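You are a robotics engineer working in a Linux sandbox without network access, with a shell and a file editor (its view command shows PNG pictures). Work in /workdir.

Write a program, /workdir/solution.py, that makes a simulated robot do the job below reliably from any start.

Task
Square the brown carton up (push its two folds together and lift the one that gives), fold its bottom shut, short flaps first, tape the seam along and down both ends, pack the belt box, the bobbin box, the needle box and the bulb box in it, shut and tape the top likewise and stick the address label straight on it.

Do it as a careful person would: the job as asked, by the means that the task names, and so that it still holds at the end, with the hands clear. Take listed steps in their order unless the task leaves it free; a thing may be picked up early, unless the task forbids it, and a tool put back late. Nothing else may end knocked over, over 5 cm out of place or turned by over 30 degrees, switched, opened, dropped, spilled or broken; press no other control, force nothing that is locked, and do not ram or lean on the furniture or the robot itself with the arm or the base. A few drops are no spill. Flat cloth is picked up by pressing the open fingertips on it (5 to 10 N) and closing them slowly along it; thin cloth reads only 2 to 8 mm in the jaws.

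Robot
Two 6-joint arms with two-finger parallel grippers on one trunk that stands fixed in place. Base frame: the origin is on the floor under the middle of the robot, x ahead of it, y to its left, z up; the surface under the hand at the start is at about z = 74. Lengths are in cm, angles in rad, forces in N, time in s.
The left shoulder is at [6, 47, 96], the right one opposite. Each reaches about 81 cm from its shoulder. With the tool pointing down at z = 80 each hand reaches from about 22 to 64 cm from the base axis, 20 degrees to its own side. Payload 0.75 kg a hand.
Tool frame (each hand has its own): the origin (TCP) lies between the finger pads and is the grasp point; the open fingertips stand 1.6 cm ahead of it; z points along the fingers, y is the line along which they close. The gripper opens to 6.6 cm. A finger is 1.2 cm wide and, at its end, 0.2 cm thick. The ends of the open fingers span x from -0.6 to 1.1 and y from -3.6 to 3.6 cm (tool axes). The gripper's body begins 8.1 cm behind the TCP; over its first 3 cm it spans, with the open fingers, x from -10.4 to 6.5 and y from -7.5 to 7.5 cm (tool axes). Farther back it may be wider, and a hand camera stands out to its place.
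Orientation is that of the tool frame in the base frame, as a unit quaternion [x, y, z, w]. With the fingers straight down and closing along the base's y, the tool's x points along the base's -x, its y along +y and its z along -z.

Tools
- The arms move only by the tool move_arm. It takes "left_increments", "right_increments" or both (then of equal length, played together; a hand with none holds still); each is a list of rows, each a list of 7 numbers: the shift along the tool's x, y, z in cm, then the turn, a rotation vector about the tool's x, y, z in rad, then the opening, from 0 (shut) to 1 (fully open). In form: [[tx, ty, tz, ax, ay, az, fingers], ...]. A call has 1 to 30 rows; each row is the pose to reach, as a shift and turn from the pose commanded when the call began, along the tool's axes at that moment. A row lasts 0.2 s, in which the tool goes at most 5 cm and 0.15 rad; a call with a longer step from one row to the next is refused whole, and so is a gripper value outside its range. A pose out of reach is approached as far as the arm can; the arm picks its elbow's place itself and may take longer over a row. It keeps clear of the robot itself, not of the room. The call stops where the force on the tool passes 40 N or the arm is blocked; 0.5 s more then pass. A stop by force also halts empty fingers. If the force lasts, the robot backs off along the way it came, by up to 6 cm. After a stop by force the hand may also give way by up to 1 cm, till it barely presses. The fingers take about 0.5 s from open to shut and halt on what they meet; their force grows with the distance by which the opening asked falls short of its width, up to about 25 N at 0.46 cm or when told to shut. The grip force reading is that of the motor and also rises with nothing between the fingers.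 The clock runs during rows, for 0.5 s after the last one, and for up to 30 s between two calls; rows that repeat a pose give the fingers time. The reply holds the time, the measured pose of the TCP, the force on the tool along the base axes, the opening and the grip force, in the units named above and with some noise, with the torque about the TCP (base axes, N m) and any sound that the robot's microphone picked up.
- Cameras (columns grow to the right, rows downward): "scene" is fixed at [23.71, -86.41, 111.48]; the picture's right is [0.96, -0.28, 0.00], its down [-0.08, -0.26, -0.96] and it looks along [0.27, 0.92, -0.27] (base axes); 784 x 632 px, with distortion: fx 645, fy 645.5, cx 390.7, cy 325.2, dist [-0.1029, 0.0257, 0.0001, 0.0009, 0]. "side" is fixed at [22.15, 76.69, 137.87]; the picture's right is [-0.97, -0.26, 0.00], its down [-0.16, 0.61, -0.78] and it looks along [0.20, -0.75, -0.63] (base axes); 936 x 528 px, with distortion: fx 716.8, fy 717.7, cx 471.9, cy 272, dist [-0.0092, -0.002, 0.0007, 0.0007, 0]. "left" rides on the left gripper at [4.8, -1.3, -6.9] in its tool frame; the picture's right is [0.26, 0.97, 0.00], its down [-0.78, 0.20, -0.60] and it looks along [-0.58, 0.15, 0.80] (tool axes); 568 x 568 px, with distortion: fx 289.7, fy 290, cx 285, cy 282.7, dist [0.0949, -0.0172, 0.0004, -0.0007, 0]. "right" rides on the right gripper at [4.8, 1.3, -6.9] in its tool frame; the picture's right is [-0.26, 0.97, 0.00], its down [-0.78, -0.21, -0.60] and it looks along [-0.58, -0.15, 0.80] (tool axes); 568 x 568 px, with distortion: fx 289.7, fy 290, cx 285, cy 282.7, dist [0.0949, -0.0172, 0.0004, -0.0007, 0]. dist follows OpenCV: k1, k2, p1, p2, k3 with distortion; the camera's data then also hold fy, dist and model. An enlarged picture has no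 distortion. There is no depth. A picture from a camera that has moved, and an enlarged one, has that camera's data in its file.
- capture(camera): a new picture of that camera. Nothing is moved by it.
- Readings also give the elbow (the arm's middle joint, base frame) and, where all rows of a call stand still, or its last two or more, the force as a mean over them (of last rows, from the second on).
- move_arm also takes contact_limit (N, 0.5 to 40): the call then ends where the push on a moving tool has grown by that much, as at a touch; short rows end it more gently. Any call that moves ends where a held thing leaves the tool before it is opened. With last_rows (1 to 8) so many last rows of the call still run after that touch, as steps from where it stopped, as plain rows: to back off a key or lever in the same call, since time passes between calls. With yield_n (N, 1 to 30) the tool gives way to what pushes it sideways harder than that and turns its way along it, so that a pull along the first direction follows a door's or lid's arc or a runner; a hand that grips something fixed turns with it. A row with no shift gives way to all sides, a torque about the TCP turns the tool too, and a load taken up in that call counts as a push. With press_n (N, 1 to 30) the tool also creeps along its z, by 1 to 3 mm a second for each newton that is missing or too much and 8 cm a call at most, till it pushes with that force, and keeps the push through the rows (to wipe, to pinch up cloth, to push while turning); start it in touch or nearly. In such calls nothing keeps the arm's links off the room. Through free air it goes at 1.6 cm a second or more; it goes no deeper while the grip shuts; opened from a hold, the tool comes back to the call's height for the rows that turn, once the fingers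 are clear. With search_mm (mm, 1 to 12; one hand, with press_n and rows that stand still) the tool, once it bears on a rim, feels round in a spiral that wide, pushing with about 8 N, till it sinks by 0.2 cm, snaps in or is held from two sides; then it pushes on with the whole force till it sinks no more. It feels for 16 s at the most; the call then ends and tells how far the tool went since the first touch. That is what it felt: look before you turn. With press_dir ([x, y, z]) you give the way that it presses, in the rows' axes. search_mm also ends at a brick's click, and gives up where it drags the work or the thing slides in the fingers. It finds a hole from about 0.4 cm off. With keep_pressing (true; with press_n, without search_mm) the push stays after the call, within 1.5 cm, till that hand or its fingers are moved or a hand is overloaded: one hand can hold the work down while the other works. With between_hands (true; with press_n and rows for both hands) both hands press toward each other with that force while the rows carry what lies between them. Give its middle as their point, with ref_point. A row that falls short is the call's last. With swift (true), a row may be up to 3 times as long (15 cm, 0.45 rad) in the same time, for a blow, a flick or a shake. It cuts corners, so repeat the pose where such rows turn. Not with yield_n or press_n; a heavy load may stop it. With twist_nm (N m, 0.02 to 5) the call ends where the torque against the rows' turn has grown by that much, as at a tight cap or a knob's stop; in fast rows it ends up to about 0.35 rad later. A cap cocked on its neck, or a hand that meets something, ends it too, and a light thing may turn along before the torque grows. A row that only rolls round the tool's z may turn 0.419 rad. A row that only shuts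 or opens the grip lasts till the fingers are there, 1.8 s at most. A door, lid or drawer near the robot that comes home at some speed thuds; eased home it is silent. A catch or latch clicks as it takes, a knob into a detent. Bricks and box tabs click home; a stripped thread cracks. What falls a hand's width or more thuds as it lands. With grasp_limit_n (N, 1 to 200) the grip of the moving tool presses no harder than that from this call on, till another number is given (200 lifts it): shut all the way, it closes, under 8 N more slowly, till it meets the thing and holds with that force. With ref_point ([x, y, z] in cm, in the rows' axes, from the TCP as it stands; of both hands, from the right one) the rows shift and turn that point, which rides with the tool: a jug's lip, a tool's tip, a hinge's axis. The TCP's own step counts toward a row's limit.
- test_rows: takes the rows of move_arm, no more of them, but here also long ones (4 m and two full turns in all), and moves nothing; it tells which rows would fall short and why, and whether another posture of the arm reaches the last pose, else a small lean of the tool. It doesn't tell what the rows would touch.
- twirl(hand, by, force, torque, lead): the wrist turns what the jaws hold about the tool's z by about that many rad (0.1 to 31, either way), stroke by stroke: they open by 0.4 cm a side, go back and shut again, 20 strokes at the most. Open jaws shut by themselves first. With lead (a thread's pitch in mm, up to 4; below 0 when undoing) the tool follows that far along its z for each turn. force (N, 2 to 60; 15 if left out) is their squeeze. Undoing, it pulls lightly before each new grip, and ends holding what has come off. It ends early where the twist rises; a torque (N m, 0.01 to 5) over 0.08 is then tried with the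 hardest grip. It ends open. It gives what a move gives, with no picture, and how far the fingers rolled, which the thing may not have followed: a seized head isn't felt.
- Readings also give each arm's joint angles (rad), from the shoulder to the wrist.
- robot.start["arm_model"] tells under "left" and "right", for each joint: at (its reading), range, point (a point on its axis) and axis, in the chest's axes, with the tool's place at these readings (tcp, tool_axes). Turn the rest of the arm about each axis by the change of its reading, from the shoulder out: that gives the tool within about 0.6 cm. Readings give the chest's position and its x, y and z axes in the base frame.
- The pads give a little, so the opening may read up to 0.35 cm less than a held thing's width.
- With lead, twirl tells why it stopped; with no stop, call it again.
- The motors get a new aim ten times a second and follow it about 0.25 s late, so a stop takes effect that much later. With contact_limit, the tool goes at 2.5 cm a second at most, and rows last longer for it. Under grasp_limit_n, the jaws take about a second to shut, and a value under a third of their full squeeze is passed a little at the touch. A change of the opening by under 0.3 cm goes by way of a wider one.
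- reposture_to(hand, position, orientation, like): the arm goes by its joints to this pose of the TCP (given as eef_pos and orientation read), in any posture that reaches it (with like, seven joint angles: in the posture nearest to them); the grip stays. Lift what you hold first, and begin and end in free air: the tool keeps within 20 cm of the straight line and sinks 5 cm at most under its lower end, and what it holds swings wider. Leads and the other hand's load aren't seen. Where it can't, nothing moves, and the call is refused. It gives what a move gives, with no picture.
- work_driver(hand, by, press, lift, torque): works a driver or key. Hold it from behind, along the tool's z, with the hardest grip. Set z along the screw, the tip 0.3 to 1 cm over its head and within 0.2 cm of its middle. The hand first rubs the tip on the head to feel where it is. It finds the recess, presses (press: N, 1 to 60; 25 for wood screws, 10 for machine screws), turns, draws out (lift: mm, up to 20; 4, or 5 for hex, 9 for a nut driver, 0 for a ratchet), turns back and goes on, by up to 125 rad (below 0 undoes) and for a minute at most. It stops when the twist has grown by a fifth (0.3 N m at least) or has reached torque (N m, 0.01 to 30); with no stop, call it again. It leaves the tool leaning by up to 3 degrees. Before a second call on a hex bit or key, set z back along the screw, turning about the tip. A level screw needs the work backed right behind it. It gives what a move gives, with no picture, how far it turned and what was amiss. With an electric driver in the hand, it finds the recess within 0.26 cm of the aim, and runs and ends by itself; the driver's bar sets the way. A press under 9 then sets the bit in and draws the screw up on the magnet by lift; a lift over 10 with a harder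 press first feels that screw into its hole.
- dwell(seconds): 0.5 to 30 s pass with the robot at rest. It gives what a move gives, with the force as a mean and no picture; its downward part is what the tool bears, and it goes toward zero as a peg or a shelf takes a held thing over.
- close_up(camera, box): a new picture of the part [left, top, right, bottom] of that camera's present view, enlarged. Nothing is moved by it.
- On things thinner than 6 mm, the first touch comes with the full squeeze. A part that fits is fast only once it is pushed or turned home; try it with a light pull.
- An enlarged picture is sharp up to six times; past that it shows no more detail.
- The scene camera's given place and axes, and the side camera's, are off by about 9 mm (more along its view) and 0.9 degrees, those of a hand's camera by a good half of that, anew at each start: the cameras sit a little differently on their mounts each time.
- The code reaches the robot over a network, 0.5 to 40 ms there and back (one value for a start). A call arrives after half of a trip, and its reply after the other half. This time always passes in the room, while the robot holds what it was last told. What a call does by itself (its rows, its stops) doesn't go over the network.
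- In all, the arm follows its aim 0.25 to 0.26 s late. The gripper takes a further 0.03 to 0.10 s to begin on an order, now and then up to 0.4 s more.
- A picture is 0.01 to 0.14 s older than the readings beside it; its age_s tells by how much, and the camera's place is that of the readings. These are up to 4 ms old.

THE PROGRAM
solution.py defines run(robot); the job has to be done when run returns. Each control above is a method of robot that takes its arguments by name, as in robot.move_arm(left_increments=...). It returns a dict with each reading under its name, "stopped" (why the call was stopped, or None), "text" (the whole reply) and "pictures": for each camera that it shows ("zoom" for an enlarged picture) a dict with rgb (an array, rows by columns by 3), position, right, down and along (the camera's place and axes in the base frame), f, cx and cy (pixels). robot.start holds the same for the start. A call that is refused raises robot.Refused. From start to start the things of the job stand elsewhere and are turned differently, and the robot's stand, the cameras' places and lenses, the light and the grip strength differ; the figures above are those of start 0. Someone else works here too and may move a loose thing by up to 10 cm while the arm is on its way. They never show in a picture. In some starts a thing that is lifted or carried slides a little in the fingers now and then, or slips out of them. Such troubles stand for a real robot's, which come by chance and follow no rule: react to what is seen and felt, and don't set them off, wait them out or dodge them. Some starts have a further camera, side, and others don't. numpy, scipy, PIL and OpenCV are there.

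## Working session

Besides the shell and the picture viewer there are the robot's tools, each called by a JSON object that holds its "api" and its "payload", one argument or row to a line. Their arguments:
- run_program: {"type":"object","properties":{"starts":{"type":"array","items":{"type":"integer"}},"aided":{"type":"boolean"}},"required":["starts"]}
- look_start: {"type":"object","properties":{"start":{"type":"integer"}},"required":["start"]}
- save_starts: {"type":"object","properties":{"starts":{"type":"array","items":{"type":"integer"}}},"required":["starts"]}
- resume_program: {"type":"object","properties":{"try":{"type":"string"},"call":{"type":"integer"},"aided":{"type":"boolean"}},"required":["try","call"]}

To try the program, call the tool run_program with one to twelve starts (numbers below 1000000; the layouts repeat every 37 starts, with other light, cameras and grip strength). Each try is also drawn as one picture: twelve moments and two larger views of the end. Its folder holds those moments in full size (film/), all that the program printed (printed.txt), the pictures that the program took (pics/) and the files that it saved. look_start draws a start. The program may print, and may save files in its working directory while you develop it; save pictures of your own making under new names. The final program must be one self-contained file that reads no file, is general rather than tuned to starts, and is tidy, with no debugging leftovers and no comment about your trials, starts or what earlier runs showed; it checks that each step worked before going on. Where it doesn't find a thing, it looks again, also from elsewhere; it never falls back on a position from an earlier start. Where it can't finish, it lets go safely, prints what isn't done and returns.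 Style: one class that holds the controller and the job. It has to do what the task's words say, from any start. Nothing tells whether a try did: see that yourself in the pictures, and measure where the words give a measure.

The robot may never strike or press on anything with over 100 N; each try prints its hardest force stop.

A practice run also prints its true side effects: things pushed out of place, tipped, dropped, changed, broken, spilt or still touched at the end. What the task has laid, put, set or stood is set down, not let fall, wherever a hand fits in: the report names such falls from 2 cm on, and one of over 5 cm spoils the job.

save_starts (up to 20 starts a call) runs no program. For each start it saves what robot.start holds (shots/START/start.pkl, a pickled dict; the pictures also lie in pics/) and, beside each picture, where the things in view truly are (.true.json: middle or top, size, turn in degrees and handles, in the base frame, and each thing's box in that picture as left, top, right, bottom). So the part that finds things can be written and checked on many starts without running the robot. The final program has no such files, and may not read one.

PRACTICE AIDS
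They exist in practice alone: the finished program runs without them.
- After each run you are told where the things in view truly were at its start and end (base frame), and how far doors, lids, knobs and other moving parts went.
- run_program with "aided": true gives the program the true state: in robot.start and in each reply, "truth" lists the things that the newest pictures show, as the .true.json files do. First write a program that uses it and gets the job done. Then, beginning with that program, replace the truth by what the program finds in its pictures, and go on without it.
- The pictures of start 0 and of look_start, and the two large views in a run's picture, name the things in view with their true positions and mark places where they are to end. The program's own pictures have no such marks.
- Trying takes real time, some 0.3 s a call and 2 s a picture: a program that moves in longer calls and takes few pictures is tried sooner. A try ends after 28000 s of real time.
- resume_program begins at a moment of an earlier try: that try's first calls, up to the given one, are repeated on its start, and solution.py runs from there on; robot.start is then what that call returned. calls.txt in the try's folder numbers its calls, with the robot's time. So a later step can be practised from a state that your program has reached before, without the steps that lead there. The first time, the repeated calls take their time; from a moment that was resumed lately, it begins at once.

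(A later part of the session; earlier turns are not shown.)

{"api": "run_program", "payload": {
  "starts": [20,23,26,27,28,29],
  "aided": true
}}

```text
start 20: the program ran to its end; ended at 1468 s after 1182 calls; force stops 0; side effects: none; picture: runs/100_start20/film.png
truly, at the start (base frame, cm): brown carton middle [44.4, -8.4, 74.2], turned -105.0 degrees; belt box middle [53.8, 17.8, 75.9], turned -86.0 degrees; brown carton inside top [40.1, -7.3, 81.8], turned -105.0 degrees; bobbin box middle [45.3, 17.0, 75.8], turned -91.0 degrees; needle box middle [35.2, 21.3, 75.6], turned 0.0 degrees; bulb box middle [35.5, 12.8, 76.1], turned 5.0 degrees; address label middle [67.5, -35.7, 81.5], turned -91.0 degrees; brown carton back bottom flap middle [32.0, -20.6, 75.1], turned to 0.0 degrees (shut 90.0, open 0.0); brown carton right bottom flap middle [31.5, -24.1, 74.4], turned to -0.0 degrees (shut 90.0, open 0.0); brown carton front bottom flap middle [35.8, -6.2, 74.2], turned to 0.0 degrees (shut 90.0, open 0.0); brown carton left bottom flap middle [37.1, -2.9, 74.8], turned to 0.0 degrees (shut 90.0, open 0.0); brown carton back wall middle [40.6, -22.9, 75.1], turned to 178.0 degrees (shut 90.0, open 0.0); order tray middle [43.8, 17.4, 74.6], turned -88.0 degrees; brown carton right wall middle [39.7, -26.3, 74.4], turned to 2.0 degrees (shut 90.0, open 0.0); brown carton left wall middle [45.3, -5.0, 74.8], turned to 2.0 degrees (shut 90.0, open 0.0); brown carton back top flap middle [49.2, -25.2, 75.1], turned to 0.0 degrees (shut 90.0, open 0.0)
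truly, at the end (base frame, cm): brown carton middle [35.1, -17.2, 79.2], turned 146.0 degrees; belt box middle [40.4, -13.9, 76.1], turned -123.0 degrees; brown carton inside top [39.3, -10.8, 74.8], turned 146.0 degrees; bobbin box middle [35.9, -9.6, 76.1], turned 57.0 degrees; needle box middle [38.9, -11.3, 78.6], turned -123.0 degrees; bulb box middle [39.4, -10.3, 81.5], turned 59.0 degrees; address label middle [67.5, -35.7, 81.5], turned -91.0 degrees; brown carton left top flap middle [45.3, -14.8, 83.6], turned to 95.2 degrees (shut 90.0, open 0.0); brown carton left wall middle [48.5, -16.9, 79.2], turned to 88.9 degrees (shut 90.0, open 0.0); brown carton front top flap middle [37.2, -14.0, 84.3], turned to 90.3 degrees (shut 90.0, open 0.0); brown carton back top flap middle [41.3, -7.4, 84.3], turned to 90.5 degrees (shut 90.0, open 0.0); brown carton left bottom flap middle [45.3, -14.8, 74.5], turned to 89.7 degrees (shut 90.0, open 0.0); label feeder middle [70.1, -35.7, 77.7], turned -91.0 degrees; brown carton back wall middle [43.4, -4.2, 79.2], turned to 91.1 degrees (shut 90.0, open 0.0); brown carton front bottom flap middle [37.2, -14.0, 74.2], turned to 90.0 degrees (shut 90.0, open 0.0); brown carton back bottom flap middle [41.3, -7.4, 74.2], turned to 90.0 degrees (shut 90.0, open 0.0)
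truly, parts that move: brown carton back bottom flap turns from 90 (shut) to 0 (open) degrees: 0 at the start, -1.5 to 90.6 on the way, 90 at the end; brown carton right bottom flap turns from 90 (shut) to 0 (open) degrees: -0 at the start, -1.6 to 152.6 on the way, 89.7 at the end; brown carton front bottom flap turns from 90 (shut) to 0 (open) degrees: 0 at the start, -1.5 to 90.5 on the way, 90 at the end; brown carton left bottom flap turns from 90 (shut) to 0 (open) degrees: 0 at the start, -3.4 to 154.7 on the way, 89.7 at the end; brown carton back wall turns from 90 (shut) to 0 (open) degrees: 178 at the start, 45 to 178 on the way, 91.1 at the end; brown carton right wall turns from 90 (shut) to 0 (open) degrees: 2 at the start, 2 to 135 on the way, 88.9 at the end; brown carton left wall turns from 90 (shut) to 0 (open) degrees: 2 at the start, 2 to 135 on the way, 88.9 at the end; brown carton back top flap turns from 90 (shut) to 0 (open) degrees: 0 at the start, -67.9 to 90.7 on the way, 90.5 at the end
   no rips at -0.5 (12.549999999999999, -1.2, 57, -4.2)
   no rips at -1.3 (12.549999999999999, -1.2, 57, -4.2)
   no rips at 0.3 (12.549999999999999, -1.2, 57, -4.2)
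   bare right 0.0 [-1.3  1.3]
Could not check the bottom's tape: a stretch of the seam is bare.
   at 389 ['check_tape:789']
   no rips at 0 (-12.549999999999999, -5.3, -20, 4.2)
   no rips at -0.5 (12.549999999999999, -1.2, 57, -4.2)
   no rips at -1.3 (12.549999999999999, -1.2, 57, -4.2)
   no rips at 0.3 (12.549999999999999, -1.2, 57, -4.2)
Could not tape the bottom: the gun has shifted in the jaws.
   at 509 ['tape:735', 'lay:709', 'roll:686']
   no rips at -0.5 (12.549999999999999, -1.2, 57, -4.2)
   no rips at -1.3 (12.549999999999999, -1.2, 57, -4.2)
   no rips at 0.3 (12.549999999999999, -1.2, 57, -4.2)
   no rips at -0.5 (12.549999999999999, -1.2, 57, -4.2)
   no rips at -1.3 (12.549999999999999, -1.2, 57, -4.2)
   no rips at 0.3 (12.549999999999999, -1.2, 57, -4.2)
   bare right 0.0 [-1.3  1.3]
Could not check the top's tape: a stretch of the seam is bare.
   at 1039 ['check_tape:789']
   no rips at -0.5 (12.549999999999999, -1.2, 57, -4.2)
   no rips at -1.3 (12.549999999999999, -1.2, 57, -4.2)
   no rips at 0.3 (12.549999999999999, -1.2, 57, -4.2)
   bare right 0.0 [-1.3  1.3]
Could not check the top's tape: a stretch of the seam is bare.
   at 1181 ['check_tape:789']
real 2485s

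start 23: the program ran to its end; ended at 1532 s after 1232 calls; force stops 0; side effects: none; picture: runs/100_start23/film.png
truly, at the start (base frame, cm): brown carton middle [45.7, 6.5, 74.2], turned -80.0 degrees; belt box middle [50.9, 33.5, 75.9], turned -89.0 degrees; brown carton inside top [41.3, 5.7, 81.8], turned -80.0 degrees; bobbin box middle [42.4, 33.2, 75.8], turned -94.0 degrees; needle box middle [32.5, 38.1, 75.6], turned -3.0 degrees; bulb box middle [32.4, 29.6, 76.1], turned 2.0 degrees; address label middle [67.5, -20.4, 81.5], turned -98.0 degrees; brown carton front bottom flap middle [37.0, 4.9, 74.2], turned to 0.0 degrees (shut 90.0, open 0.0); brown carton left bottom flap middle [36.7, 8.5, 74.8], turned to 0.0 degrees (shut 90.0, open 0.0); brown carton back bottom flap middle [39.7, -9.8, 75.1], turned to 0.0 degrees (shut 90.0, open 0.0); brown carton right bottom flap middle [40.7, -13.2, 74.4], turned to -0.0 degrees (shut 90.0, open 0.0); brown carton left wall middle [45.1, 10.0, 74.8], turned to 2.0 degrees (shut 90.0, open 0.0); brown carton back wall middle [48.4, -8.2, 75.1], turned to 178.0 degrees (shut 90.0, open 0.0); order tray middle [40.9, 33.7, 74.6], turned -91.0 degrees; brown carton right wall middle [49.1, -11.7, 74.4], turned to 2.0 degrees (shut 90.0, open 0.0); brown carton left top flap middle [53.4, 11.5, 74.8], turned to 0.0 degrees (shut 90.0, open 0.0)
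truly, at the end (base frame, cm): brown carton middle [32.7, -16.8, 79.2], turned 140.0 degrees; belt box middle [39.7, -13.0, 76.1], turned 52.0 degrees; brown carton inside top [37.6, -10.9, 74.8], turned 140.0 degrees; bobbin box middle [34.5, -9.4, 76.1], turned 50.0 degrees; needle box middle [37.8, -10.9, 78.6], turned -130.0 degrees; bulb box middle [37.8, -10.9, 81.5], turned -130.0 degrees; address label middle [67.5, -20.4, 81.5], turned -98.0 degrees; brown carton back top flap middle [40.1, -7.9, 84.3], turned to 90.4 degrees (shut 90.0, open 0.0); red tape gun middle [48.0, -37.2, 76.9], turned -2.0 degrees; brown carton right top flap middle [32.0, -6.1, 83.8], turned to 92.3 degrees (shut 90.0, open 0.0); brown carton back wall middle [42.6, -5.0, 79.2], turned to 90.3 degrees (shut 90.0, open 0.0); brown carton left top flap middle [43.3, -15.7, 83.6], turned to 94.6 degrees (shut 90.0, open 0.0); brown carton left wall middle [46.2, -18.1, 79.2], turned to 89.7 degrees (shut 90.0, open 0.0); brown carton front top flap middle [35.1, -13.9, 84.3], turned to 90.4 degrees (shut 90.0, open 0.0); brown carton right wall middle [29.1, -3.7, 79.2], turned to 89.7 degrees (shut 90.0, open 0.0); brown carton back bottom flap middle [40.1, -7.9, 74.2], turned to 90.0 degrees (shut 90.0, open 0.0)
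truly, parts that move: brown carton front bottom flap turns from 90 (shut) to 0 (open) degrees: 0 at the start, -1.5 to 91 on the way, 90 at the end; brown carton left bottom flap turns from 90 (shut) to 0 (open) degrees: 0 at the start, -2.6 to 152 on the way, 89.7 at the end; brown carton back bottom flap turns from 90 (shut) to 0 (open) degrees: 0 at the start, -7.7 to 91 on the way, 90 at the end; brown carton right bottom flap turns from 90 (shut) to 0 (open) degrees: -0 at the start, -2.6 to 153.6 on the way, 89.7 at the end; brown carton left wall turns from 90 (shut) to 0 (open) degrees: 2 at the start, 2 to 135 on the way, 89.7 at the end; brown carton back wall turns from 90 (shut) to 0 (open) degrees: 178 at the start, 45 to 178 on the way, 90.3 at the end; brown carton right wall turns from 90 (shut) to 0 (open) degrees: 2 at the start, 2 to 135 on the way, 89.7 at the end; brown carton left top flap turns from 90 (shut) to 0 (open) degrees: 0 at the start, 0 to 155.9 on the way, 94.6 at the end
   no rips at 0 (-12.549999999999999, -5.3, -20, 4.2)
   no rips at 0 (-9.9, 1.2, 0, 0, 8)
   no rips at -0.9 (-9.9, 1.2, 0, 0, 8)
   no rips at 0.9 (-9.9, 1.2, 0, 0, 8)
   no rips at -0.5 (12.549999999999999, -1.2, 57, -4.2)
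   no rips at -1.3 (12.549999999999999, -1.2, 57, -4.2)
   no rips at 0.3 (12.549999999999999, -1.2, 57, -4.2)
   bare right 0.0 [1.3]
Could not check the bottom's tape: a stretch of the seam is bare.
   at 414 ['check_tape:789']
   no rips at -0.5 (12.549999999999999, -1.2, 57, -4.2)
   no rips at -1.3 (12.549999999999999, -1.2, 57, -4.2)
   no rips at 0.3 (12.549999999999999, -1.2, 57, -4.2)
   no rips at -0.5 (12.549999999999999, -1.2, 57, -4.2)
   bare left 1.0 [6.5 9.7]
Could not check the top's tape: a stretch of the seam is bare.
   at 907 ['check_tape:789']
   no rips at 0 (-9.9, 1.2, 0, 0, 8)
   no rips at -0.9 (-9.9, 1.2, 0, 0, 8)
   no rips at 0.9 (-9.9, 1.2, 0, 0, 8)
   no rips at -0.5 (12.549999999999999, -1.2, 57, -4.2)
   no rips at -1.3 (12.549999999999999, -1.2, 57, -4.2)
   no rips at 0.3 (12.549999999999999, -1.2, 57, -4.2)
   bare left 1.0 [6.5 9.7]
Could not check the top's tape: a stretch of the seam is bare.
   at 1078 ['check_tape:789']
   no rips at -0.5 (12.549999999999999, -1.2, 57, -4.2)
   no rips at -1.3 (12.549999999999999, -1.2, 57, -4.2)
   no rips at 0.3 (12.549999999999999, -1.2, 57, -4.2)
   bare left 1.0 [6.5]
Could not check the top's tape: a stretch of the seam is bare.
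   at 1231 ['check_tape:789']
real 2748s

start 26: the program ran to its end; ended at 1051 s after 749 calls; force stops 0; side effects: none; picture: runs/100_start26/film.png
truly, at the start (base frame, cm): brown carton middle [48.5, -2.5, 74.2], turned -83.0 degrees; belt box middle [56.6, 21.5, 75.9], turned -96.0 degrees; brown carton inside top [44.1, -3.0, 81.8], turned -83.0 degrees; bobbin box middle [48.1, 22.2, 75.8], turned -101.0 degrees; needle box middle [38.8, 28.3, 75.6], turned -10.0 degrees; bulb box middle [37.6, 19.9, 76.1], turned -5.0 degrees; address label middle [72.6, -30.1, 81.5], turned -87.0 degrees; brown carton back bottom flap middle [41.5, -18.4, 75.1], turned to 0.0 degrees (shut 90.0, open 0.0); brown carton front bottom flap middle [39.7, -3.6, 74.2], turned to 0.0 degrees (shut 90.0, open 0.0); brown carton left bottom flap middle [39.6, 0.0, 74.8], turned to 0.0 degrees (shut 90.0, open 0.0); brown carton right bottom flap middle [42.3, -21.9, 74.4], turned to -0.0 degrees (shut 90.0, open 0.0); order tray middle [46.7, 22.9, 74.6], turned -98.0 degrees; brown carton back wall middle [50.3, -17.4, 75.1], turned to 178.0 degrees (shut 90.0, open 0.0); brown carton left wall middle [48.1, 1.0, 74.8], turned to 2.0 degrees (shut 90.0, open 0.0); brown carton right wall middle [50.7, -20.9, 74.4], turned to 2.0 degrees (shut 90.0, open 0.0); brown carton back top flap middle [59.1, -16.3, 75.1], turned to 0.0 degrees (shut 90.0, open 0.0)
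truly, at the end (base frame, cm): brown carton middle [35.2, -16.3, 79.2], turned 149.0 degrees; belt box middle [41.1, -13.0, 76.2], turned -121.0 degrees; brown carton inside top [39.1, -9.8, 74.8], turned 149.0 degrees; bobbin box middle [35.7, -8.8, 76.1], turned 60.0 degrees; needle box middle [38.8, -9.8, 78.6], turned -122.0 degrees; bulb box middle [38.3, -9.5, 81.5], turned -124.0 degrees; address label middle [37.3, -12.5, 84.5], turned -120.0 degrees; brown carton front top flap middle [37.1, -13.1, 84.3], turned to 90.5 degrees (shut 90.0, open 0.0); brown carton left top flap middle [45.6, -13.6, 83.6], turned to 94.4 degrees (shut 90.0, open 0.0); red tape gun middle [48.3, -48.2, 76.9], turned 9.0 degrees; brown carton left wall middle [48.8, -15.6, 79.2], turned to 90.5 degrees (shut 90.0, open 0.0); brown carton right top flap middle [32.9, -6.0, 83.7], turned to 93.9 degrees (shut 90.0, open 0.0); order tray middle [46.7, 22.9, 74.6], turned -98.0 degrees; brown carton back top flap middle [41.3, -6.5, 84.3], turned to 90.4 degrees (shut 90.0, open 0.0); brown carton front bottom flap middle [37.1, -13.1, 74.2], turned to 90.0 degrees (shut 90.0, open 0.0); brown carton left bottom flap middle [45.5, -13.6, 74.5], turned to 89.7 degrees (shut 90.0, open 0.0)
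truly, parts that move: brown carton back bottom flap turns from 90 (shut) to 0 (open) degrees: 0 at the start, -7.9 to 90.6 on the way, 90 at the end; brown carton front bottom flap turns from 90 (shut) to 0 (open) degrees: 0 at the start, -1.5 to 90.6 on the way, 90 at the end; brown carton left bottom flap turns from 90 (shut) to 0 (open) degrees: 0 at the start, -1.9 to 150 on the way, 89.7 at the end; brown carton right bottom flap turns from 90 (shut) to 0 (open) degrees: -0 at the start, -2.3 to 156 on the way, 89.7 at the end; brown carton back wall turns from 90 (shut) to 0 (open) degrees: 178 at the start, 45 to 178 on the way, 89.5 at the end; brown carton left wall turns from 90 (shut) to 0 (open) degrees: 2 at the start, 2 to 135 on the way, 90.5 at the end; brown carton right wall turns from 90 (shut) to 0 (open) degrees: 2 at the start, 2 to 135 on the way, 90.5 at the end; brown carton back top flap turns from 90 (shut) to 0 (open) degrees: 0 at the start, -66.9 to 90.6 on the way, 90.4 at the end
   label off by [-0.2  0.2] 1.16
The carton is packed, taped and labelled.
real 1496s

start 27: the program ran to its end; ended at 1602 s after 1145 calls; force stops 0; side effects: none; picture: runs/100_start27/film.png
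truly, at the start (base frame, cm): brown carton middle [37.2, -3.2, 74.2], turned -95.0 degrees; belt box middle [47.8, 20.4, 75.9], turned -86.0 degrees; brown carton inside top [32.7, -2.9, 81.8], turned -95.0 degrees; bobbin box middle [39.3, 19.7, 75.8], turned -91.0 degrees; needle box middle [29.2, 24.1, 75.6], turned 0.0 degrees; bulb box middle [29.4, 15.6, 76.1], turned 5.0 degrees; address label middle [58.8, -30.8, 81.5], turned -84.0 degrees; brown carton back wall middle [36.0, -18.2, 75.1], turned to 178.0 degrees (shut 90.0, open 0.0); brown carton back bottom flap middle [27.1, -17.4, 75.1], turned to 0.0 degrees (shut 90.0, open 0.0); brown carton front bottom flap middle [28.3, -2.5, 74.2], turned to 0.0 degrees (shut 90.0, open 0.0); brown carton left wall middle [37.5, 0.3, 74.8], turned to 2.0 degrees (shut 90.0, open 0.0); brown carton right wall middle [35.7, -21.7, 74.4], turned to 2.0 degrees (shut 90.0, open 0.0); brown carton left bottom flap middle [29.0, 1.0, 74.8], turned to 0.0 degrees (shut 90.0, open 0.0); brown carton right bottom flap middle [27.2, -21.0, 74.4], turned to -0.0 degrees (shut 90.0, open 0.0); brown carton back top flap middle [44.8, -18.9, 75.1], turned to 0.0 degrees (shut 90.0, open 0.0); brown carton front top flap middle [46.0, -3.9, 74.2], turned to 0.0 degrees (shut 90.0, open 0.0)
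truly, at the end (base frame, cm): brown carton middle [32.4, -12.1, 79.2], turned 141.0 degrees; belt box middle [39.4, -9.4, 76.2], turned -130.0 degrees; brown carton inside top [37.2, -6.2, 74.8], turned 141.0 degrees; bobbin box middle [34.4, -4.7, 76.0], turned -129.0 degrees; needle box middle [37.2, -6.2, 78.6], turned -129.0 degrees; bulb box middle [37.3, -5.7, 81.5], turned 45.0 degrees; address label middle [35.3, -8.8, 84.5], turned -130.0 degrees; brown carton front top flap middle [34.8, -9.1, 84.3], turned to 90.5 degrees (shut 90.0, open 0.0); order tray middle [37.8, 20.1, 74.6], turned -88.0 degrees; red tape gun middle [44.9, -50.7, 76.9], turned 1.0 degrees; brown carton left top flap middle [43.0, -10.8, 83.6], turned to 95.4 degrees (shut 90.0, open 0.0); brown carton left wall middle [45.9, -13.2, 79.2], turned to 90.1 degrees (shut 90.0, open 0.0); brown carton back top flap middle [39.7, -3.2, 84.3], turned to 90.5 degrees (shut 90.0, open 0.0); brown carton right top flap middle [31.5, -1.5, 83.7], turned to 93.4 degrees (shut 90.0, open 0.0); label feeder middle [61.4, -30.5, 77.7], turned -84.0 degrees; brown carton front bottom flap middle [34.8, -9.1, 74.2], turned to 90.0 degrees (shut 90.0, open 0.0)
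truly, parts that move: brown carton back wall turns from 90 (shut) to 0 (open) degrees: 178 at the start, 45 to 178 on the way, 89.9 at the end; brown carton back bottom flap turns from 90 (shut) to 0 (open) degrees: 0 at the start, -1.5 to 90.7 on the way, 90 at the end; brown carton front bottom flap turns from 90 (shut) to 0 (open) degrees: 0 at the start, -1.5 to 90.6 on the way, 90 at the end; brown carton left wall turns from 90 (shut) to 0 (open) degrees: 2 at the start, 2 to 135 on the way, 90.1 at the end; brown carton right wall turns from 90 (shut) to 0 (open) degrees: 2 at the start, 2 to 135 on the way, 90.1 at the end; brown carton left bottom flap turns from 90 (shut) to 0 (open) degrees: 0 at the start, -1.8 to 154.9 on the way, 89.7 at the end; brown carton right bottom flap turns from 90 (shut) to 0 (open) degrees: -0 at the start, -1.9 to 154.4 on the way, 89.7 at the end; brown carton back top flap turns from 90 (shut) to 0 (open) degrees: 0 at the start, -69.9 to 90.8 on the way, 90.5 at the end
   no rips at -0.5 (12.549999999999999, -1.2, 57, -4.2)
   no rips at -1.3 (12.549999999999999, -1.2, 57, -4.2)
   no rips at 0.3 (12.549999999999999, -1.2, 57, -4.2)
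   bare left 0.0 [-1.3  1.3]
Could not check the bottom's tape: a stretch of the seam is bare.
   at 401 ['check_tape:789']
   bare right 0.0 [1.3]
Could not check the top's tape: a stretch of the seam is bare.
   at 860 ['check_tape:789']
   bare left 0.0 [1.3]
Could not check the top's tape: a stretch of the seam is bare.
   at 971 ['check_tape:789']
   label off by [0.  0.1] -0.36
The carton is packed, taped and labelled.
real 2693s

start 28: the program ran to its end; ended at 1288 s after 918 calls; force stops 0; side effects: none; picture: runs/100_start28/film.png
truly, at the start (base frame, cm): brown carton middle [44.6, -0.2, 74.2], turned -86.0 degrees; belt box middle [50.3, 28.4, 75.9], turned -89.0 degrees; brown carton inside top [40.1, -0.5, 81.8], turned -86.0 degrees; bobbin box middle [41.7, 28.1, 75.8], turned -94.0 degrees; needle box middle [31.9, 33.0, 75.6], turned -3.0 degrees; bulb box middle [31.6, 24.5, 76.1], turned 2.0 degrees; address label middle [66.5, -26.5, 81.5], turned -86.0 degrees; order tray middle [40.3, 28.6, 74.6], turned -91.0 degrees; brown carton front bottom flap middle [35.7, -0.7, 74.2], turned to 0.0 degrees (shut 90.0, open 0.0); brown carton back bottom flap middle [36.7, -15.7, 75.1], turned to 0.0 degrees (shut 90.0, open 0.0); brown carton left bottom flap middle [35.9, 2.8, 74.8], turned to 0.0 degrees (shut 90.0, open 0.0); brown carton right bottom flap middle [37.3, -19.2, 74.4], turned to -0.0 degrees (shut 90.0, open 0.0); brown carton left wall middle [44.4, 3.3, 74.8], turned to 2.0 degrees (shut 90.0, open 0.0); brown carton back wall middle [45.5, -15.1, 75.1], turned to 178.0 degrees (shut 90.0, open 0.0); brown carton right wall middle [45.8, -18.7, 74.4], turned to 2.0 degrees (shut 90.0, open 0.0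); brown carton left top flap middle [52.9, 3.9, 74.8], turned to 0.0 degrees (shut 90.0, open 0.0)
truly, at the end (base frame, cm): brown carton middle [32.9, -16.7, 79.2], turned 140.0 degrees; belt box middle [39.1, -14.0, 76.1], turned -130.0 degrees; brown carton inside top [37.9, -10.8, 74.8], turned 140.0 degrees; bobbin box middle [34.7, -9.6, 76.1], turned 50.0 degrees; needle box middle [37.7, -11.3, 78.6], turned -130.0 degrees; bulb box middle [38.0, -10.9, 81.5], turned -129.0 degrees; address label middle [35.7, -13.3, 84.5], turned -130.0 degrees; brown carton front top flap middle [35.4, -13.8, 84.3], turned to 90.5 degrees (shut 90.0, open 0.0); red tape gun middle [42.9, -37.4, 76.9], turned 5.0 degrees; brown carton left top flap middle [43.5, -15.6, 83.6], turned to 94.4 degrees (shut 90.0, open 0.0); order tray middle [40.3, 28.6, 74.6], turned -91.0 degrees; brown carton left wall middle [46.4, -18.0, 79.2], turned to 89.4 degrees (shut 90.0, open 0.0); brown carton back top flap middle [40.3, -7.8, 84.3], turned to 90.4 degrees (shut 90.0, open 0.0); brown carton right top flap middle [32.2, -6.0, 83.7], turned to 92.6 degrees (shut 90.0, open 0.0); brown carton front bottom flap middle [35.4, -13.8, 74.2], turned to 90.0 degrees (shut 90.0, open 0.0); brown carton left bottom flap middle [43.5, -15.6, 74.5], turned to 89.7 degrees (shut 90.0, open 0.0)
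truly, parts that move: brown carton front bottom flap turns from 90 (shut) to 0 (open) degrees: 0 at the start, -1.5 to 90.6 on the way, 90 at the end; brown carton back bottom flap turns from 90 (shut) to 0 (open) degrees: 0 at the start, -8.9 to 90.7 on the way, 90 at the end; brown carton left bottom flap turns from 90 (shut) to 0 (open) degrees: 0 at the start, -7.7 to 155.4 on the way, 89.7 at the end; brown carton right bottom flap turns from 90 (shut) to 0 (open) degrees: -0 at the start, -0.1 to 148.3 on the way, 89.7 at the end; brown carton left wall turns from 90 (shut) to 0 (open) degrees: 2 at the start, 2 to 135 on the way, 89.4 at the end; brown carton back wall turns from 90 (shut) to 0 (open) degrees: 178 at the start, 45 to 178 on the way, 90.6 at the end; brown carton right wall turns from 90 (shut) to 0 (open) degrees: 2 at the start, 2 to 135 on the way, 89.4 at the end; brown carton left top flap turns from 90 (shut) to 0 (open) degrees: 0 at the start, -1.3 to 155.6 on the way, 94.4 at the end
Could not push its folds together: the carton fell flat again.
   at 143 ['squeeze:398']
   no rips at -0.5 (12.549999999999999, -1.2, 57, -4.2)
   bare left 0.0 [1.3]
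Could not check the top's tape: a stretch of the seam is bare.
   at 762 ['check_tape:789']
   label off by [-0.3  0.1] 0.27
The carton is packed, taped and labelled.
real 2132s

start 29: the program ran to its end; ended at 965 s after 654 calls; force stops 0; side effects: none; picture: runs/100_start29/film.png
truly, at the start (base frame, cm): brown carton middle [39.2, -0.7, 74.2], turned -82.0 degrees; belt box middle [49.4, 27.8, 75.9], turned -81.0 degrees; brown carton inside top [34.7, -1.3, 81.8], turned -82.0 degrees; bobbin box middle [41.0, 26.3, 75.8], turned -86.0 degrees; needle box middle [30.5, 29.7, 75.6], turned 5.0 degrees; bulb box middle [31.5, 21.3, 76.1], turned 10.0 degrees; address label middle [61.0, -26.1, 81.5], turned -102.0 degrees; order tray middle [39.4, 26.6, 74.6], turned -83.0 degrees; brown carton back bottom flap middle [32.5, -16.8, 75.1], turned to 0.0 degrees (shut 90.0, open 0.0); brown carton front bottom flap middle [30.4, -2.0, 74.2], turned to 0.0 degrees (shut 90.0, open 0.0); brown carton left bottom flap middle [30.3, 1.6, 74.8], turned to 0.0 degrees (shut 90.0, open 0.0); brown carton right bottom flap middle [33.3, -20.2, 74.4], turned to -0.0 degrees (shut 90.0, open 0.0); brown carton back wall middle [41.3, -15.6, 75.1], turned to 178.0 degrees (shut 90.0, open 0.0); brown carton left wall middle [38.7, 2.8, 74.8], turned to 2.0 degrees (shut 90.0, open 0.0); brown carton right wall middle [41.8, -19.1, 74.4], turned to 2.0 degrees (shut 90.0, open 0.0); brown carton back top flap middle [50.1, -14.3, 75.1], turned to 0.0 degrees (shut 90.0, open 0.0)
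truly, at the end (base frame, cm): brown carton middle [29.7, -17.9, 79.2], turned 130.0 degrees; belt box middle [37.1, -15.8, 76.2], turned 41.0 degrees; brown carton inside top [35.6, -12.9, 74.8], turned 130.0 degrees; bobbin box middle [32.3, -10.8, 76.1], turned 40.0 degrees; needle box middle [35.1, -12.8, 78.6], turned -137.0 degrees; bulb box middle [35.3, -12.8, 81.5], turned -137.0 degrees; address label middle [61.0, -26.1, 81.5], turned -102.0 degrees; brown carton back top flap middle [38.7, -9.4, 86.6], turned to 53.3 degrees (shut 90.0, open 0.0); brown carton front top flap middle [32.1, -15.9, 86.6], turned to 53.3 degrees (shut 90.0, open 0.0); brown carton back wall middle [41.0, -7.4, 79.2], turned to 92.5 degrees (shut 90.0, open 0.0); brown carton right top flap middle [30.7, -6.9, 83.6], turned to 94.9 degrees (shut 90.0, open 0.0); brown carton left top flap middle [40.0, -18.3, 83.6], turned to 94.5 degrees (shut 90.0, open 0.0); brown carton back bottom flap middle [38.1, -9.9, 74.2], turned to 90.1 degrees (shut 90.0, open 0.0); brown carton right wall middle [28.1, -4.1, 79.2], turned to 87.5 degrees (shut 90.0, open 0.0); brown carton front bottom flap middle [32.6, -15.4, 74.2], turned to 90.1 degrees (shut 90.0, open 0.0); brown carton left wall middle [42.6, -21.1, 79.2], turned to 87.5 degrees (shut 90.0, open 0.0)
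truly, parts that move: brown carton back bottom flap turns from 90 (shut) to 0 (open) degrees: 0 at the start, -1.5 to 90.5 on the way, 90.1 at the end; brown carton front bottom flap turns from 90 (shut) to 0 (open) degrees: 0 at the start, -1.4 to 90.4 on the way, 90.1 at the end; brown carton left bottom flap turns from 90 (shut) to 0 (open) degrees: 0 at the start, -1.7 to 154.6 on the way, 89.8 at the end; brown carton right bottom flap turns from 90 (shut) to 0 (open) degrees: -0 at the start, -1.8 to 155.6 on the way, 89.8 at the end; brown carton back wall turns from 90 (shut) to 0 (open) degrees: 178 at the start, 45 to 178 on the way, 92.5 at the end; brown carton left wall turns from 90 (shut) to 0 (open) degrees: 2 at the start, 2 to 135 on the way, 87.5 at the end; brown carton right wall turns from 90 (shut) to 0 (open) degrees: 2 at the start, 2 to 135 on the way, 87.5 at the end; brown carton back top flap turns from 90 (shut) to 0 (open) degrees: 0 at the start, -69.9 to 90.4 on the way, 53.3 at the end
Could not pack the bobbin box: a move was stopped (stopped in row 4 (left hand): the held thing left the tool; the commanded pose is now the measured one).
   at 452 ['pack_box:983', 'move:428', 'play:370']
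Could not pack the needle box: a move was stopped (stopped in row 4 (left hand): the held thing left the tool; the commanded pose is now the measured one).
   at 506 ['pack_box:983', 'move:428', 'play:370']
Could not pack the needle box: the jaws missed the needle box.
   at 528 ['pack_box:980', 'lift:197']
Could not fold the long top flaps: the hands have no room to work.
   at 653 ['fold_long_flaps:615', 'carry:853', 'clasp:832', 'line_up:234']
real 1404s
```

```bash
cd /workdir; g(){ grep -E "^   gun \[|^ G |heard|pried|bare|^== .*tape the" $1 | sed -E 's/ +/ /g; s/ ! [0-9]+ \[.heard:/   >/' | cut -c1-135; }; g runs/100_start20/log.txt | sed -n 1,62p; echo ======; g runs/100_start26/log.txt | sed -n 1,32p
```

```text
 gun [ 0.3 -0. -0.5 0.4 0.4 -0.5] [[107, 126], [14, 17]]
 G approach #279 est [-14.8 -0.2 -5.2] true [-15.1 -0. -5.2] axis [0. 0.] b -20/-20 K [0.1 0.2] 0 g 2.18 cmd [-14.8 -0. -5.3]
 pried 1.41
 pried 2.06
 pried 2.41
 G felt #284 est [-12.5 -0.1 -5. ] true [-12.8 0.1 -4.8] axis [ 1. -0.] b -21/-14 K [0.1 0.2] 0 g 2.38 cmd [-9.8 -0.4 -5.1]
   > rip']
 G stroke #287 est [-11.9 0. 0.3] true [-12.8 0.6 0.3] axis [-0. 1.] b -21/-12 K [0.1 0.2] 0 g 2.44 cmd [-9.5 -0.4 -0.1]
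 G approach #294 est [-9.9 -0.1 2.6] true [-10.5 -0.3 2.4] axis [ 0. -1.] b -0/3 K [0.1 0.2] 0 g 2.21 cmd [-9.9 -0. 2.7]
   > snap, rip, rip, rip']
 G stroke #297 est [-2.6 0.2 1.4] true [-1.6 1.1 1.5] axis [1. 2.] b 6/4 K [0.1 0.2] 0 g 2.18 cmd [-2.3 1.4 -0.8]
   > rip, rip, rip']
 G at 10 #303 est [10.2 -0.4 0.9] true [8.2 2.1 1.6] axis [-0. 6.] b 16/22 K [0.1 0. ] -1 g 2.3 cmd [11.1 1.2 -1.4]
 G approach #310 est [13.7 -0.9 -1.3] true [15. 1.2 -2.6] axis [3. 1.] b 57/51 K [0.1 0. ] -1 g 2.27 cmd [13.8 -1. -1.2]
 pried -2.32
 pried -3.6
 pried -3.6
 G felt #315 est [11.7 -0.9 -0.6] true [12.3 2.4 -0.6] axis [12. -1.] b 58/47 K [0.1 0. ] -1 g 2.55 cmd [10.1 -0.9 -0.5]
   > snap']
 G stroke #318 est [11.9 -1. -5.6] true [12.4 3.7 -5. ] axis [17. 0.] b 57/48 K [0.2 0. ] 0 g 2.44 cmd [10.2 -0.7 -6.3]
 G approach #324 est [13.7 -1.8 -1.1] true [13. 1.6 -0. ] axis [10. 2.] b 57/50 K [0.2 0. ] 0 g 2.3 cmd [13.8 -1.8 -1.2]
 pried -3.6
 pried -3.6
 pried -3.6
 G felt #329 est [11.5 -1.7 -1.3] true [12.2 2.5 -1. ] axis [14. 2.] b 58/48 K [ 0.1 -0. ] 0 g 2.52 cmd [10.1 -1.7 -0.5]
 G stroke #332 est [11.7 -1.8 -6.1] true [12.5 4. -5.1] axis [19. 3.] b 58/49 K [0.2 0.1] 0 g 2.44 cmd [10.2 -1.5 -6.3]
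 G approach #337 est [13.8 -0.2 -1.2] true [13.1 3.8 0.1] axis [10. 4.] b 57/50 K [0.2 0.1] 0 g 2.3 cmd [13.8 -0.2 -1.2]
 pried -3.6
 pried -3.6
 pried -3.6
 G felt #342 est [11.4 -0.1 -0.7] true [12.3 5. -0.2] axis [17. 3.] b 58/48 K [0.2 0.1] 0 g 2.52 cmd [10.2 -0.1 -0.5]
 G stroke #345 est [11.7 -0.4 -5.6] true [12.7 6.1 -4.5] axis [21. 4.] b 58/48 K [0.1 0.3] 0 g 2.41 cmd [10.3 0.1 -6.3]
 G approach #350 est [13.9 -2.5 -1.2] true [13.4 2.1 0.2] axis [11. 6.] b 57/50 K [0.1 0.3] 0 g 2.3 cmd [13.8 -2.5 -1.2]
 pried -3.6
 pried -3.6
 pried -3.6
 G felt #355 est [11.4 -2.3 -1.4] true [12.3 3.1 -0.7] axis [17. 6.] b 59/48 K [0.1 0.3] 0 g 2.46 cmd [10. -2.4 -0.5]
 G stroke #358 est [11.6 -2.5 -6.2] true [12.6 4.1 -5. ] axis [22. 5.] b 58/49 K [0.1 0.3] 0 g 2.38 cmd [10.2 -2.2 -6.3]
 G cut #364 est [21.8 0.3 5. ] true [22.9 1.1 4.7] axis [0. 2.] b 10/6 K [0.1 0.3] 0 g 2.21 cmd [22. -0. 5.]
== 11 tape the bottom #366
 bare right 0.0 [-1.3 1.3]
Could not check the bottom's tape: a stretch of the seam is bare.
 gun [ 0.3 -0. -0.6 -0.1 0.9 -0.7] [[117, 135], [14, 17]]
 G approach #423 est [-14.4 -0.1 -5.2] true [-14.4 -0.2 -5.2] axis [1. 0.] b -20/-20 K [-0.3 0.5] 1 g 2.16 cmd [-14.8 0. -5.3]
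 pried 1.52
 pried 2.08
 G felt #427 est [-12.5 0. -5.2] true [-12.9 -0.1 -5.4] axis [2. 0.] b -21/-14 K [-0.3 0.5] 1 g 2.38 cmd [-10. -0.3 -5.2]
 G stroke #430 est [-11.8 0.2 -0.1] true [-12.8 0.4 -0.4] axis [1. 1.] b -21/-13 K [-0.3 0.5] 1 g 2.49 cmd [-9.5 -0.4 -0.1]
 G approach #435 est [-14.7 -1.1 -5.3] true [-13.9 -2. -5.2] axis [ 2. -3.] b -20/-16 K [-0.3 0.5] 1 g 2.21 cmd [-14.8 -0.9 -5.3]
 pried 2.28
 G felt #438 est [-12.5 -0.9 -5.8] true [-12.8 -1.8 -6.1] axis [ 3. -2.] b -21/-14 K [-0.3 0.5] 1 g 2.44 cmd [-9.6 -1.2 -5. ]
   > rip']
 G stroke #441 est [-11.9 -0.7 -0.6] true [-12.7 -0.9 -1.1] axis [ 1. -0.] b -21/-13 K [-0.3 0.5] 1 g 2.52 cmd [-9.5 -1.3 -0.1]
 G approach #447 est [-9.9 -0.8 2.7] true [-10.5 -0.9 2.1] axis [ 0. -1.] b 0/3 K [-0.2 0.4] 1 g 2.18 cmd [-9.9 -0.9 2.7]
   > rip, rip, rip']
 G stroke #450 est [-3.1 -0.7 1.9] true [-3.2 -0.3 1.5] axis [-0. 0.] b 7/9 K [-0.2 0.4] 1 g 2.18 cmd [-2.3 0.5 -0.9]
   > rip, rip, rip, rip']
 G at 10 #456 est [ 9.9 -1.2 1.4] true [8.1 1.3 1.6] axis [-2. 6.] b 16/21 K [-0.3 0.1] -0 g 2.21 cmd [11.1 0.3 -1.4]
   > rip']
 G approach #463 est [13.6 -1.9 -1.2] true [14.5 -0.3 -2.4] axis [1. 2.] b 57/53 K [-0.3 0.1] -0 g 2.1 cmd [13.8 -1.9 -1.2]
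   > rip']
 pried -1.96
======
 gun [ 0.3 0. -0.4 0.3 -1.9 -1.1] [[141, 163], [16, 17]]
 G approach #284 est [-14.8 0. -5.4] true [-14.6 0.2 -5.4] axis [1. 1.] b -20/-19 K [-0.1 -0.5] 0 g 2.18 cmd [-14.8 -0. -5.3]
   > rip']
 pried 0.54
 G felt #287 est [-12.5 0. -5.3] true [-12.7 0.2 -5.5] axis [1. 1.] b -20/-17 K [-0.1 -0.5] 0 g 2.22 cmd [-10.1 -0.4 -5.1]
   > rip']
 G stroke #290 est [-11.9 -0.1 0.2] true [-12.7 0. -0.4] axis [ 1. -0.] b -20/-16 K [ 0. -0.6] 0 g 2.3 cmd [-9.7 -0.4 -0.1]
 G approach #297 est [-10. -0.1 2.5] true [-9.7 -0.2 2.2] axis [ 1. -1.] b 0/1 K [-0. -0.6] 0 g 2.18 cmd [-9.9 -0. 2.7]
   > rip, rip, rip']
 G stroke #300 est [-3. 0. 1.7] true [-2.5 0.5 1.5] axis [ 1. -0.] b 6/6 K [-0. -0.6] 0 g 2.18 cmd [-2.4 1.4 -0.8]
   > rip, rip, rip']
 G at 10 #306 est [ 9.5 -0.8 1.7] true [9. 0.3 1.5] axis [0. 1.] b 16/18 K [ 0.2 -0.6] -1 g 2.21 cmd [11.1 1.1 -1.3]
   > rip']
 G approach #313 est [13.8 -1. -1.5] true [14. -0.2 -2. ] axis [0. 0.] b 57/56 K [ 0.2 -0.6] -1 g 2.18 cmd [13.8 -1. -1.2]
   > rip']
 pried -0.81
 pried -1.74
 pried -2.09
 G felt #318 est [12.5 -0.8 -1.6] true [12.6 -0.2 -1.9] axis [-0. 0.] b 58/52 K [ 0.2 -0.6] -1 g 2.32 cmd [10.5 -0.9 -0.8]
   > rip']
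 G stroke #321 est [12.6 -0.7 -6.5] true [12.5 -0.4 -6.8] axis [-0. -1.] b 57/51 K [ 0.2 -0.6] -1 g 2.32 cmd [10.4 -0.8 -6.4]
   > snap']
 G cut #325 est [18.6 0.3 1. ] true [20.2 0.5 0.3] axis [-0. -1.] b 16/11 K [ 0.2 -0.6] -1 g 2.3 cmd [19. -0. 1.]
== 11 tape the bottom #327
 gun [ 0.3 0. -0.3 0.7 -3.4 -1.2] [[182, 206], [15, 16]]
 G approach #625 est [-14.7 -0.1 -5.5] true [-14.5 0.4 -5.4] axis [0. 1.] b -20/-20 K [-0. -0.7] -0 g 2.18 cmd [-14.8 0. -5.3]
   > rip, snap, rip']
 pried 0.36
 G felt #628 est [-12.5 0.1 -5.3] true [-12.9 0.5 -5.6] axis [1. 1.] b -21/-19 K [-0. -0.7] -0 g 2.22 cmd [-9.9 -0.5 -5.1]
   > snap, rip']
 G stroke #631 est [-11.9 0. -0.6] true [-12.7 0.4 -1.2] axis [1. 1.] b -21/-17 K [-0. -0.7] -0 g 2.29 cmd [-9.6 -0.5 -0.2]
 G approach #638 est [-9.8 0. 2.7] true [-9.7 0. 2.4] axis [ 1. -1.] b -0/0 K [ 0. -0.8] -0 g 2.18 cmd [-9.9 0. 2.7]
```

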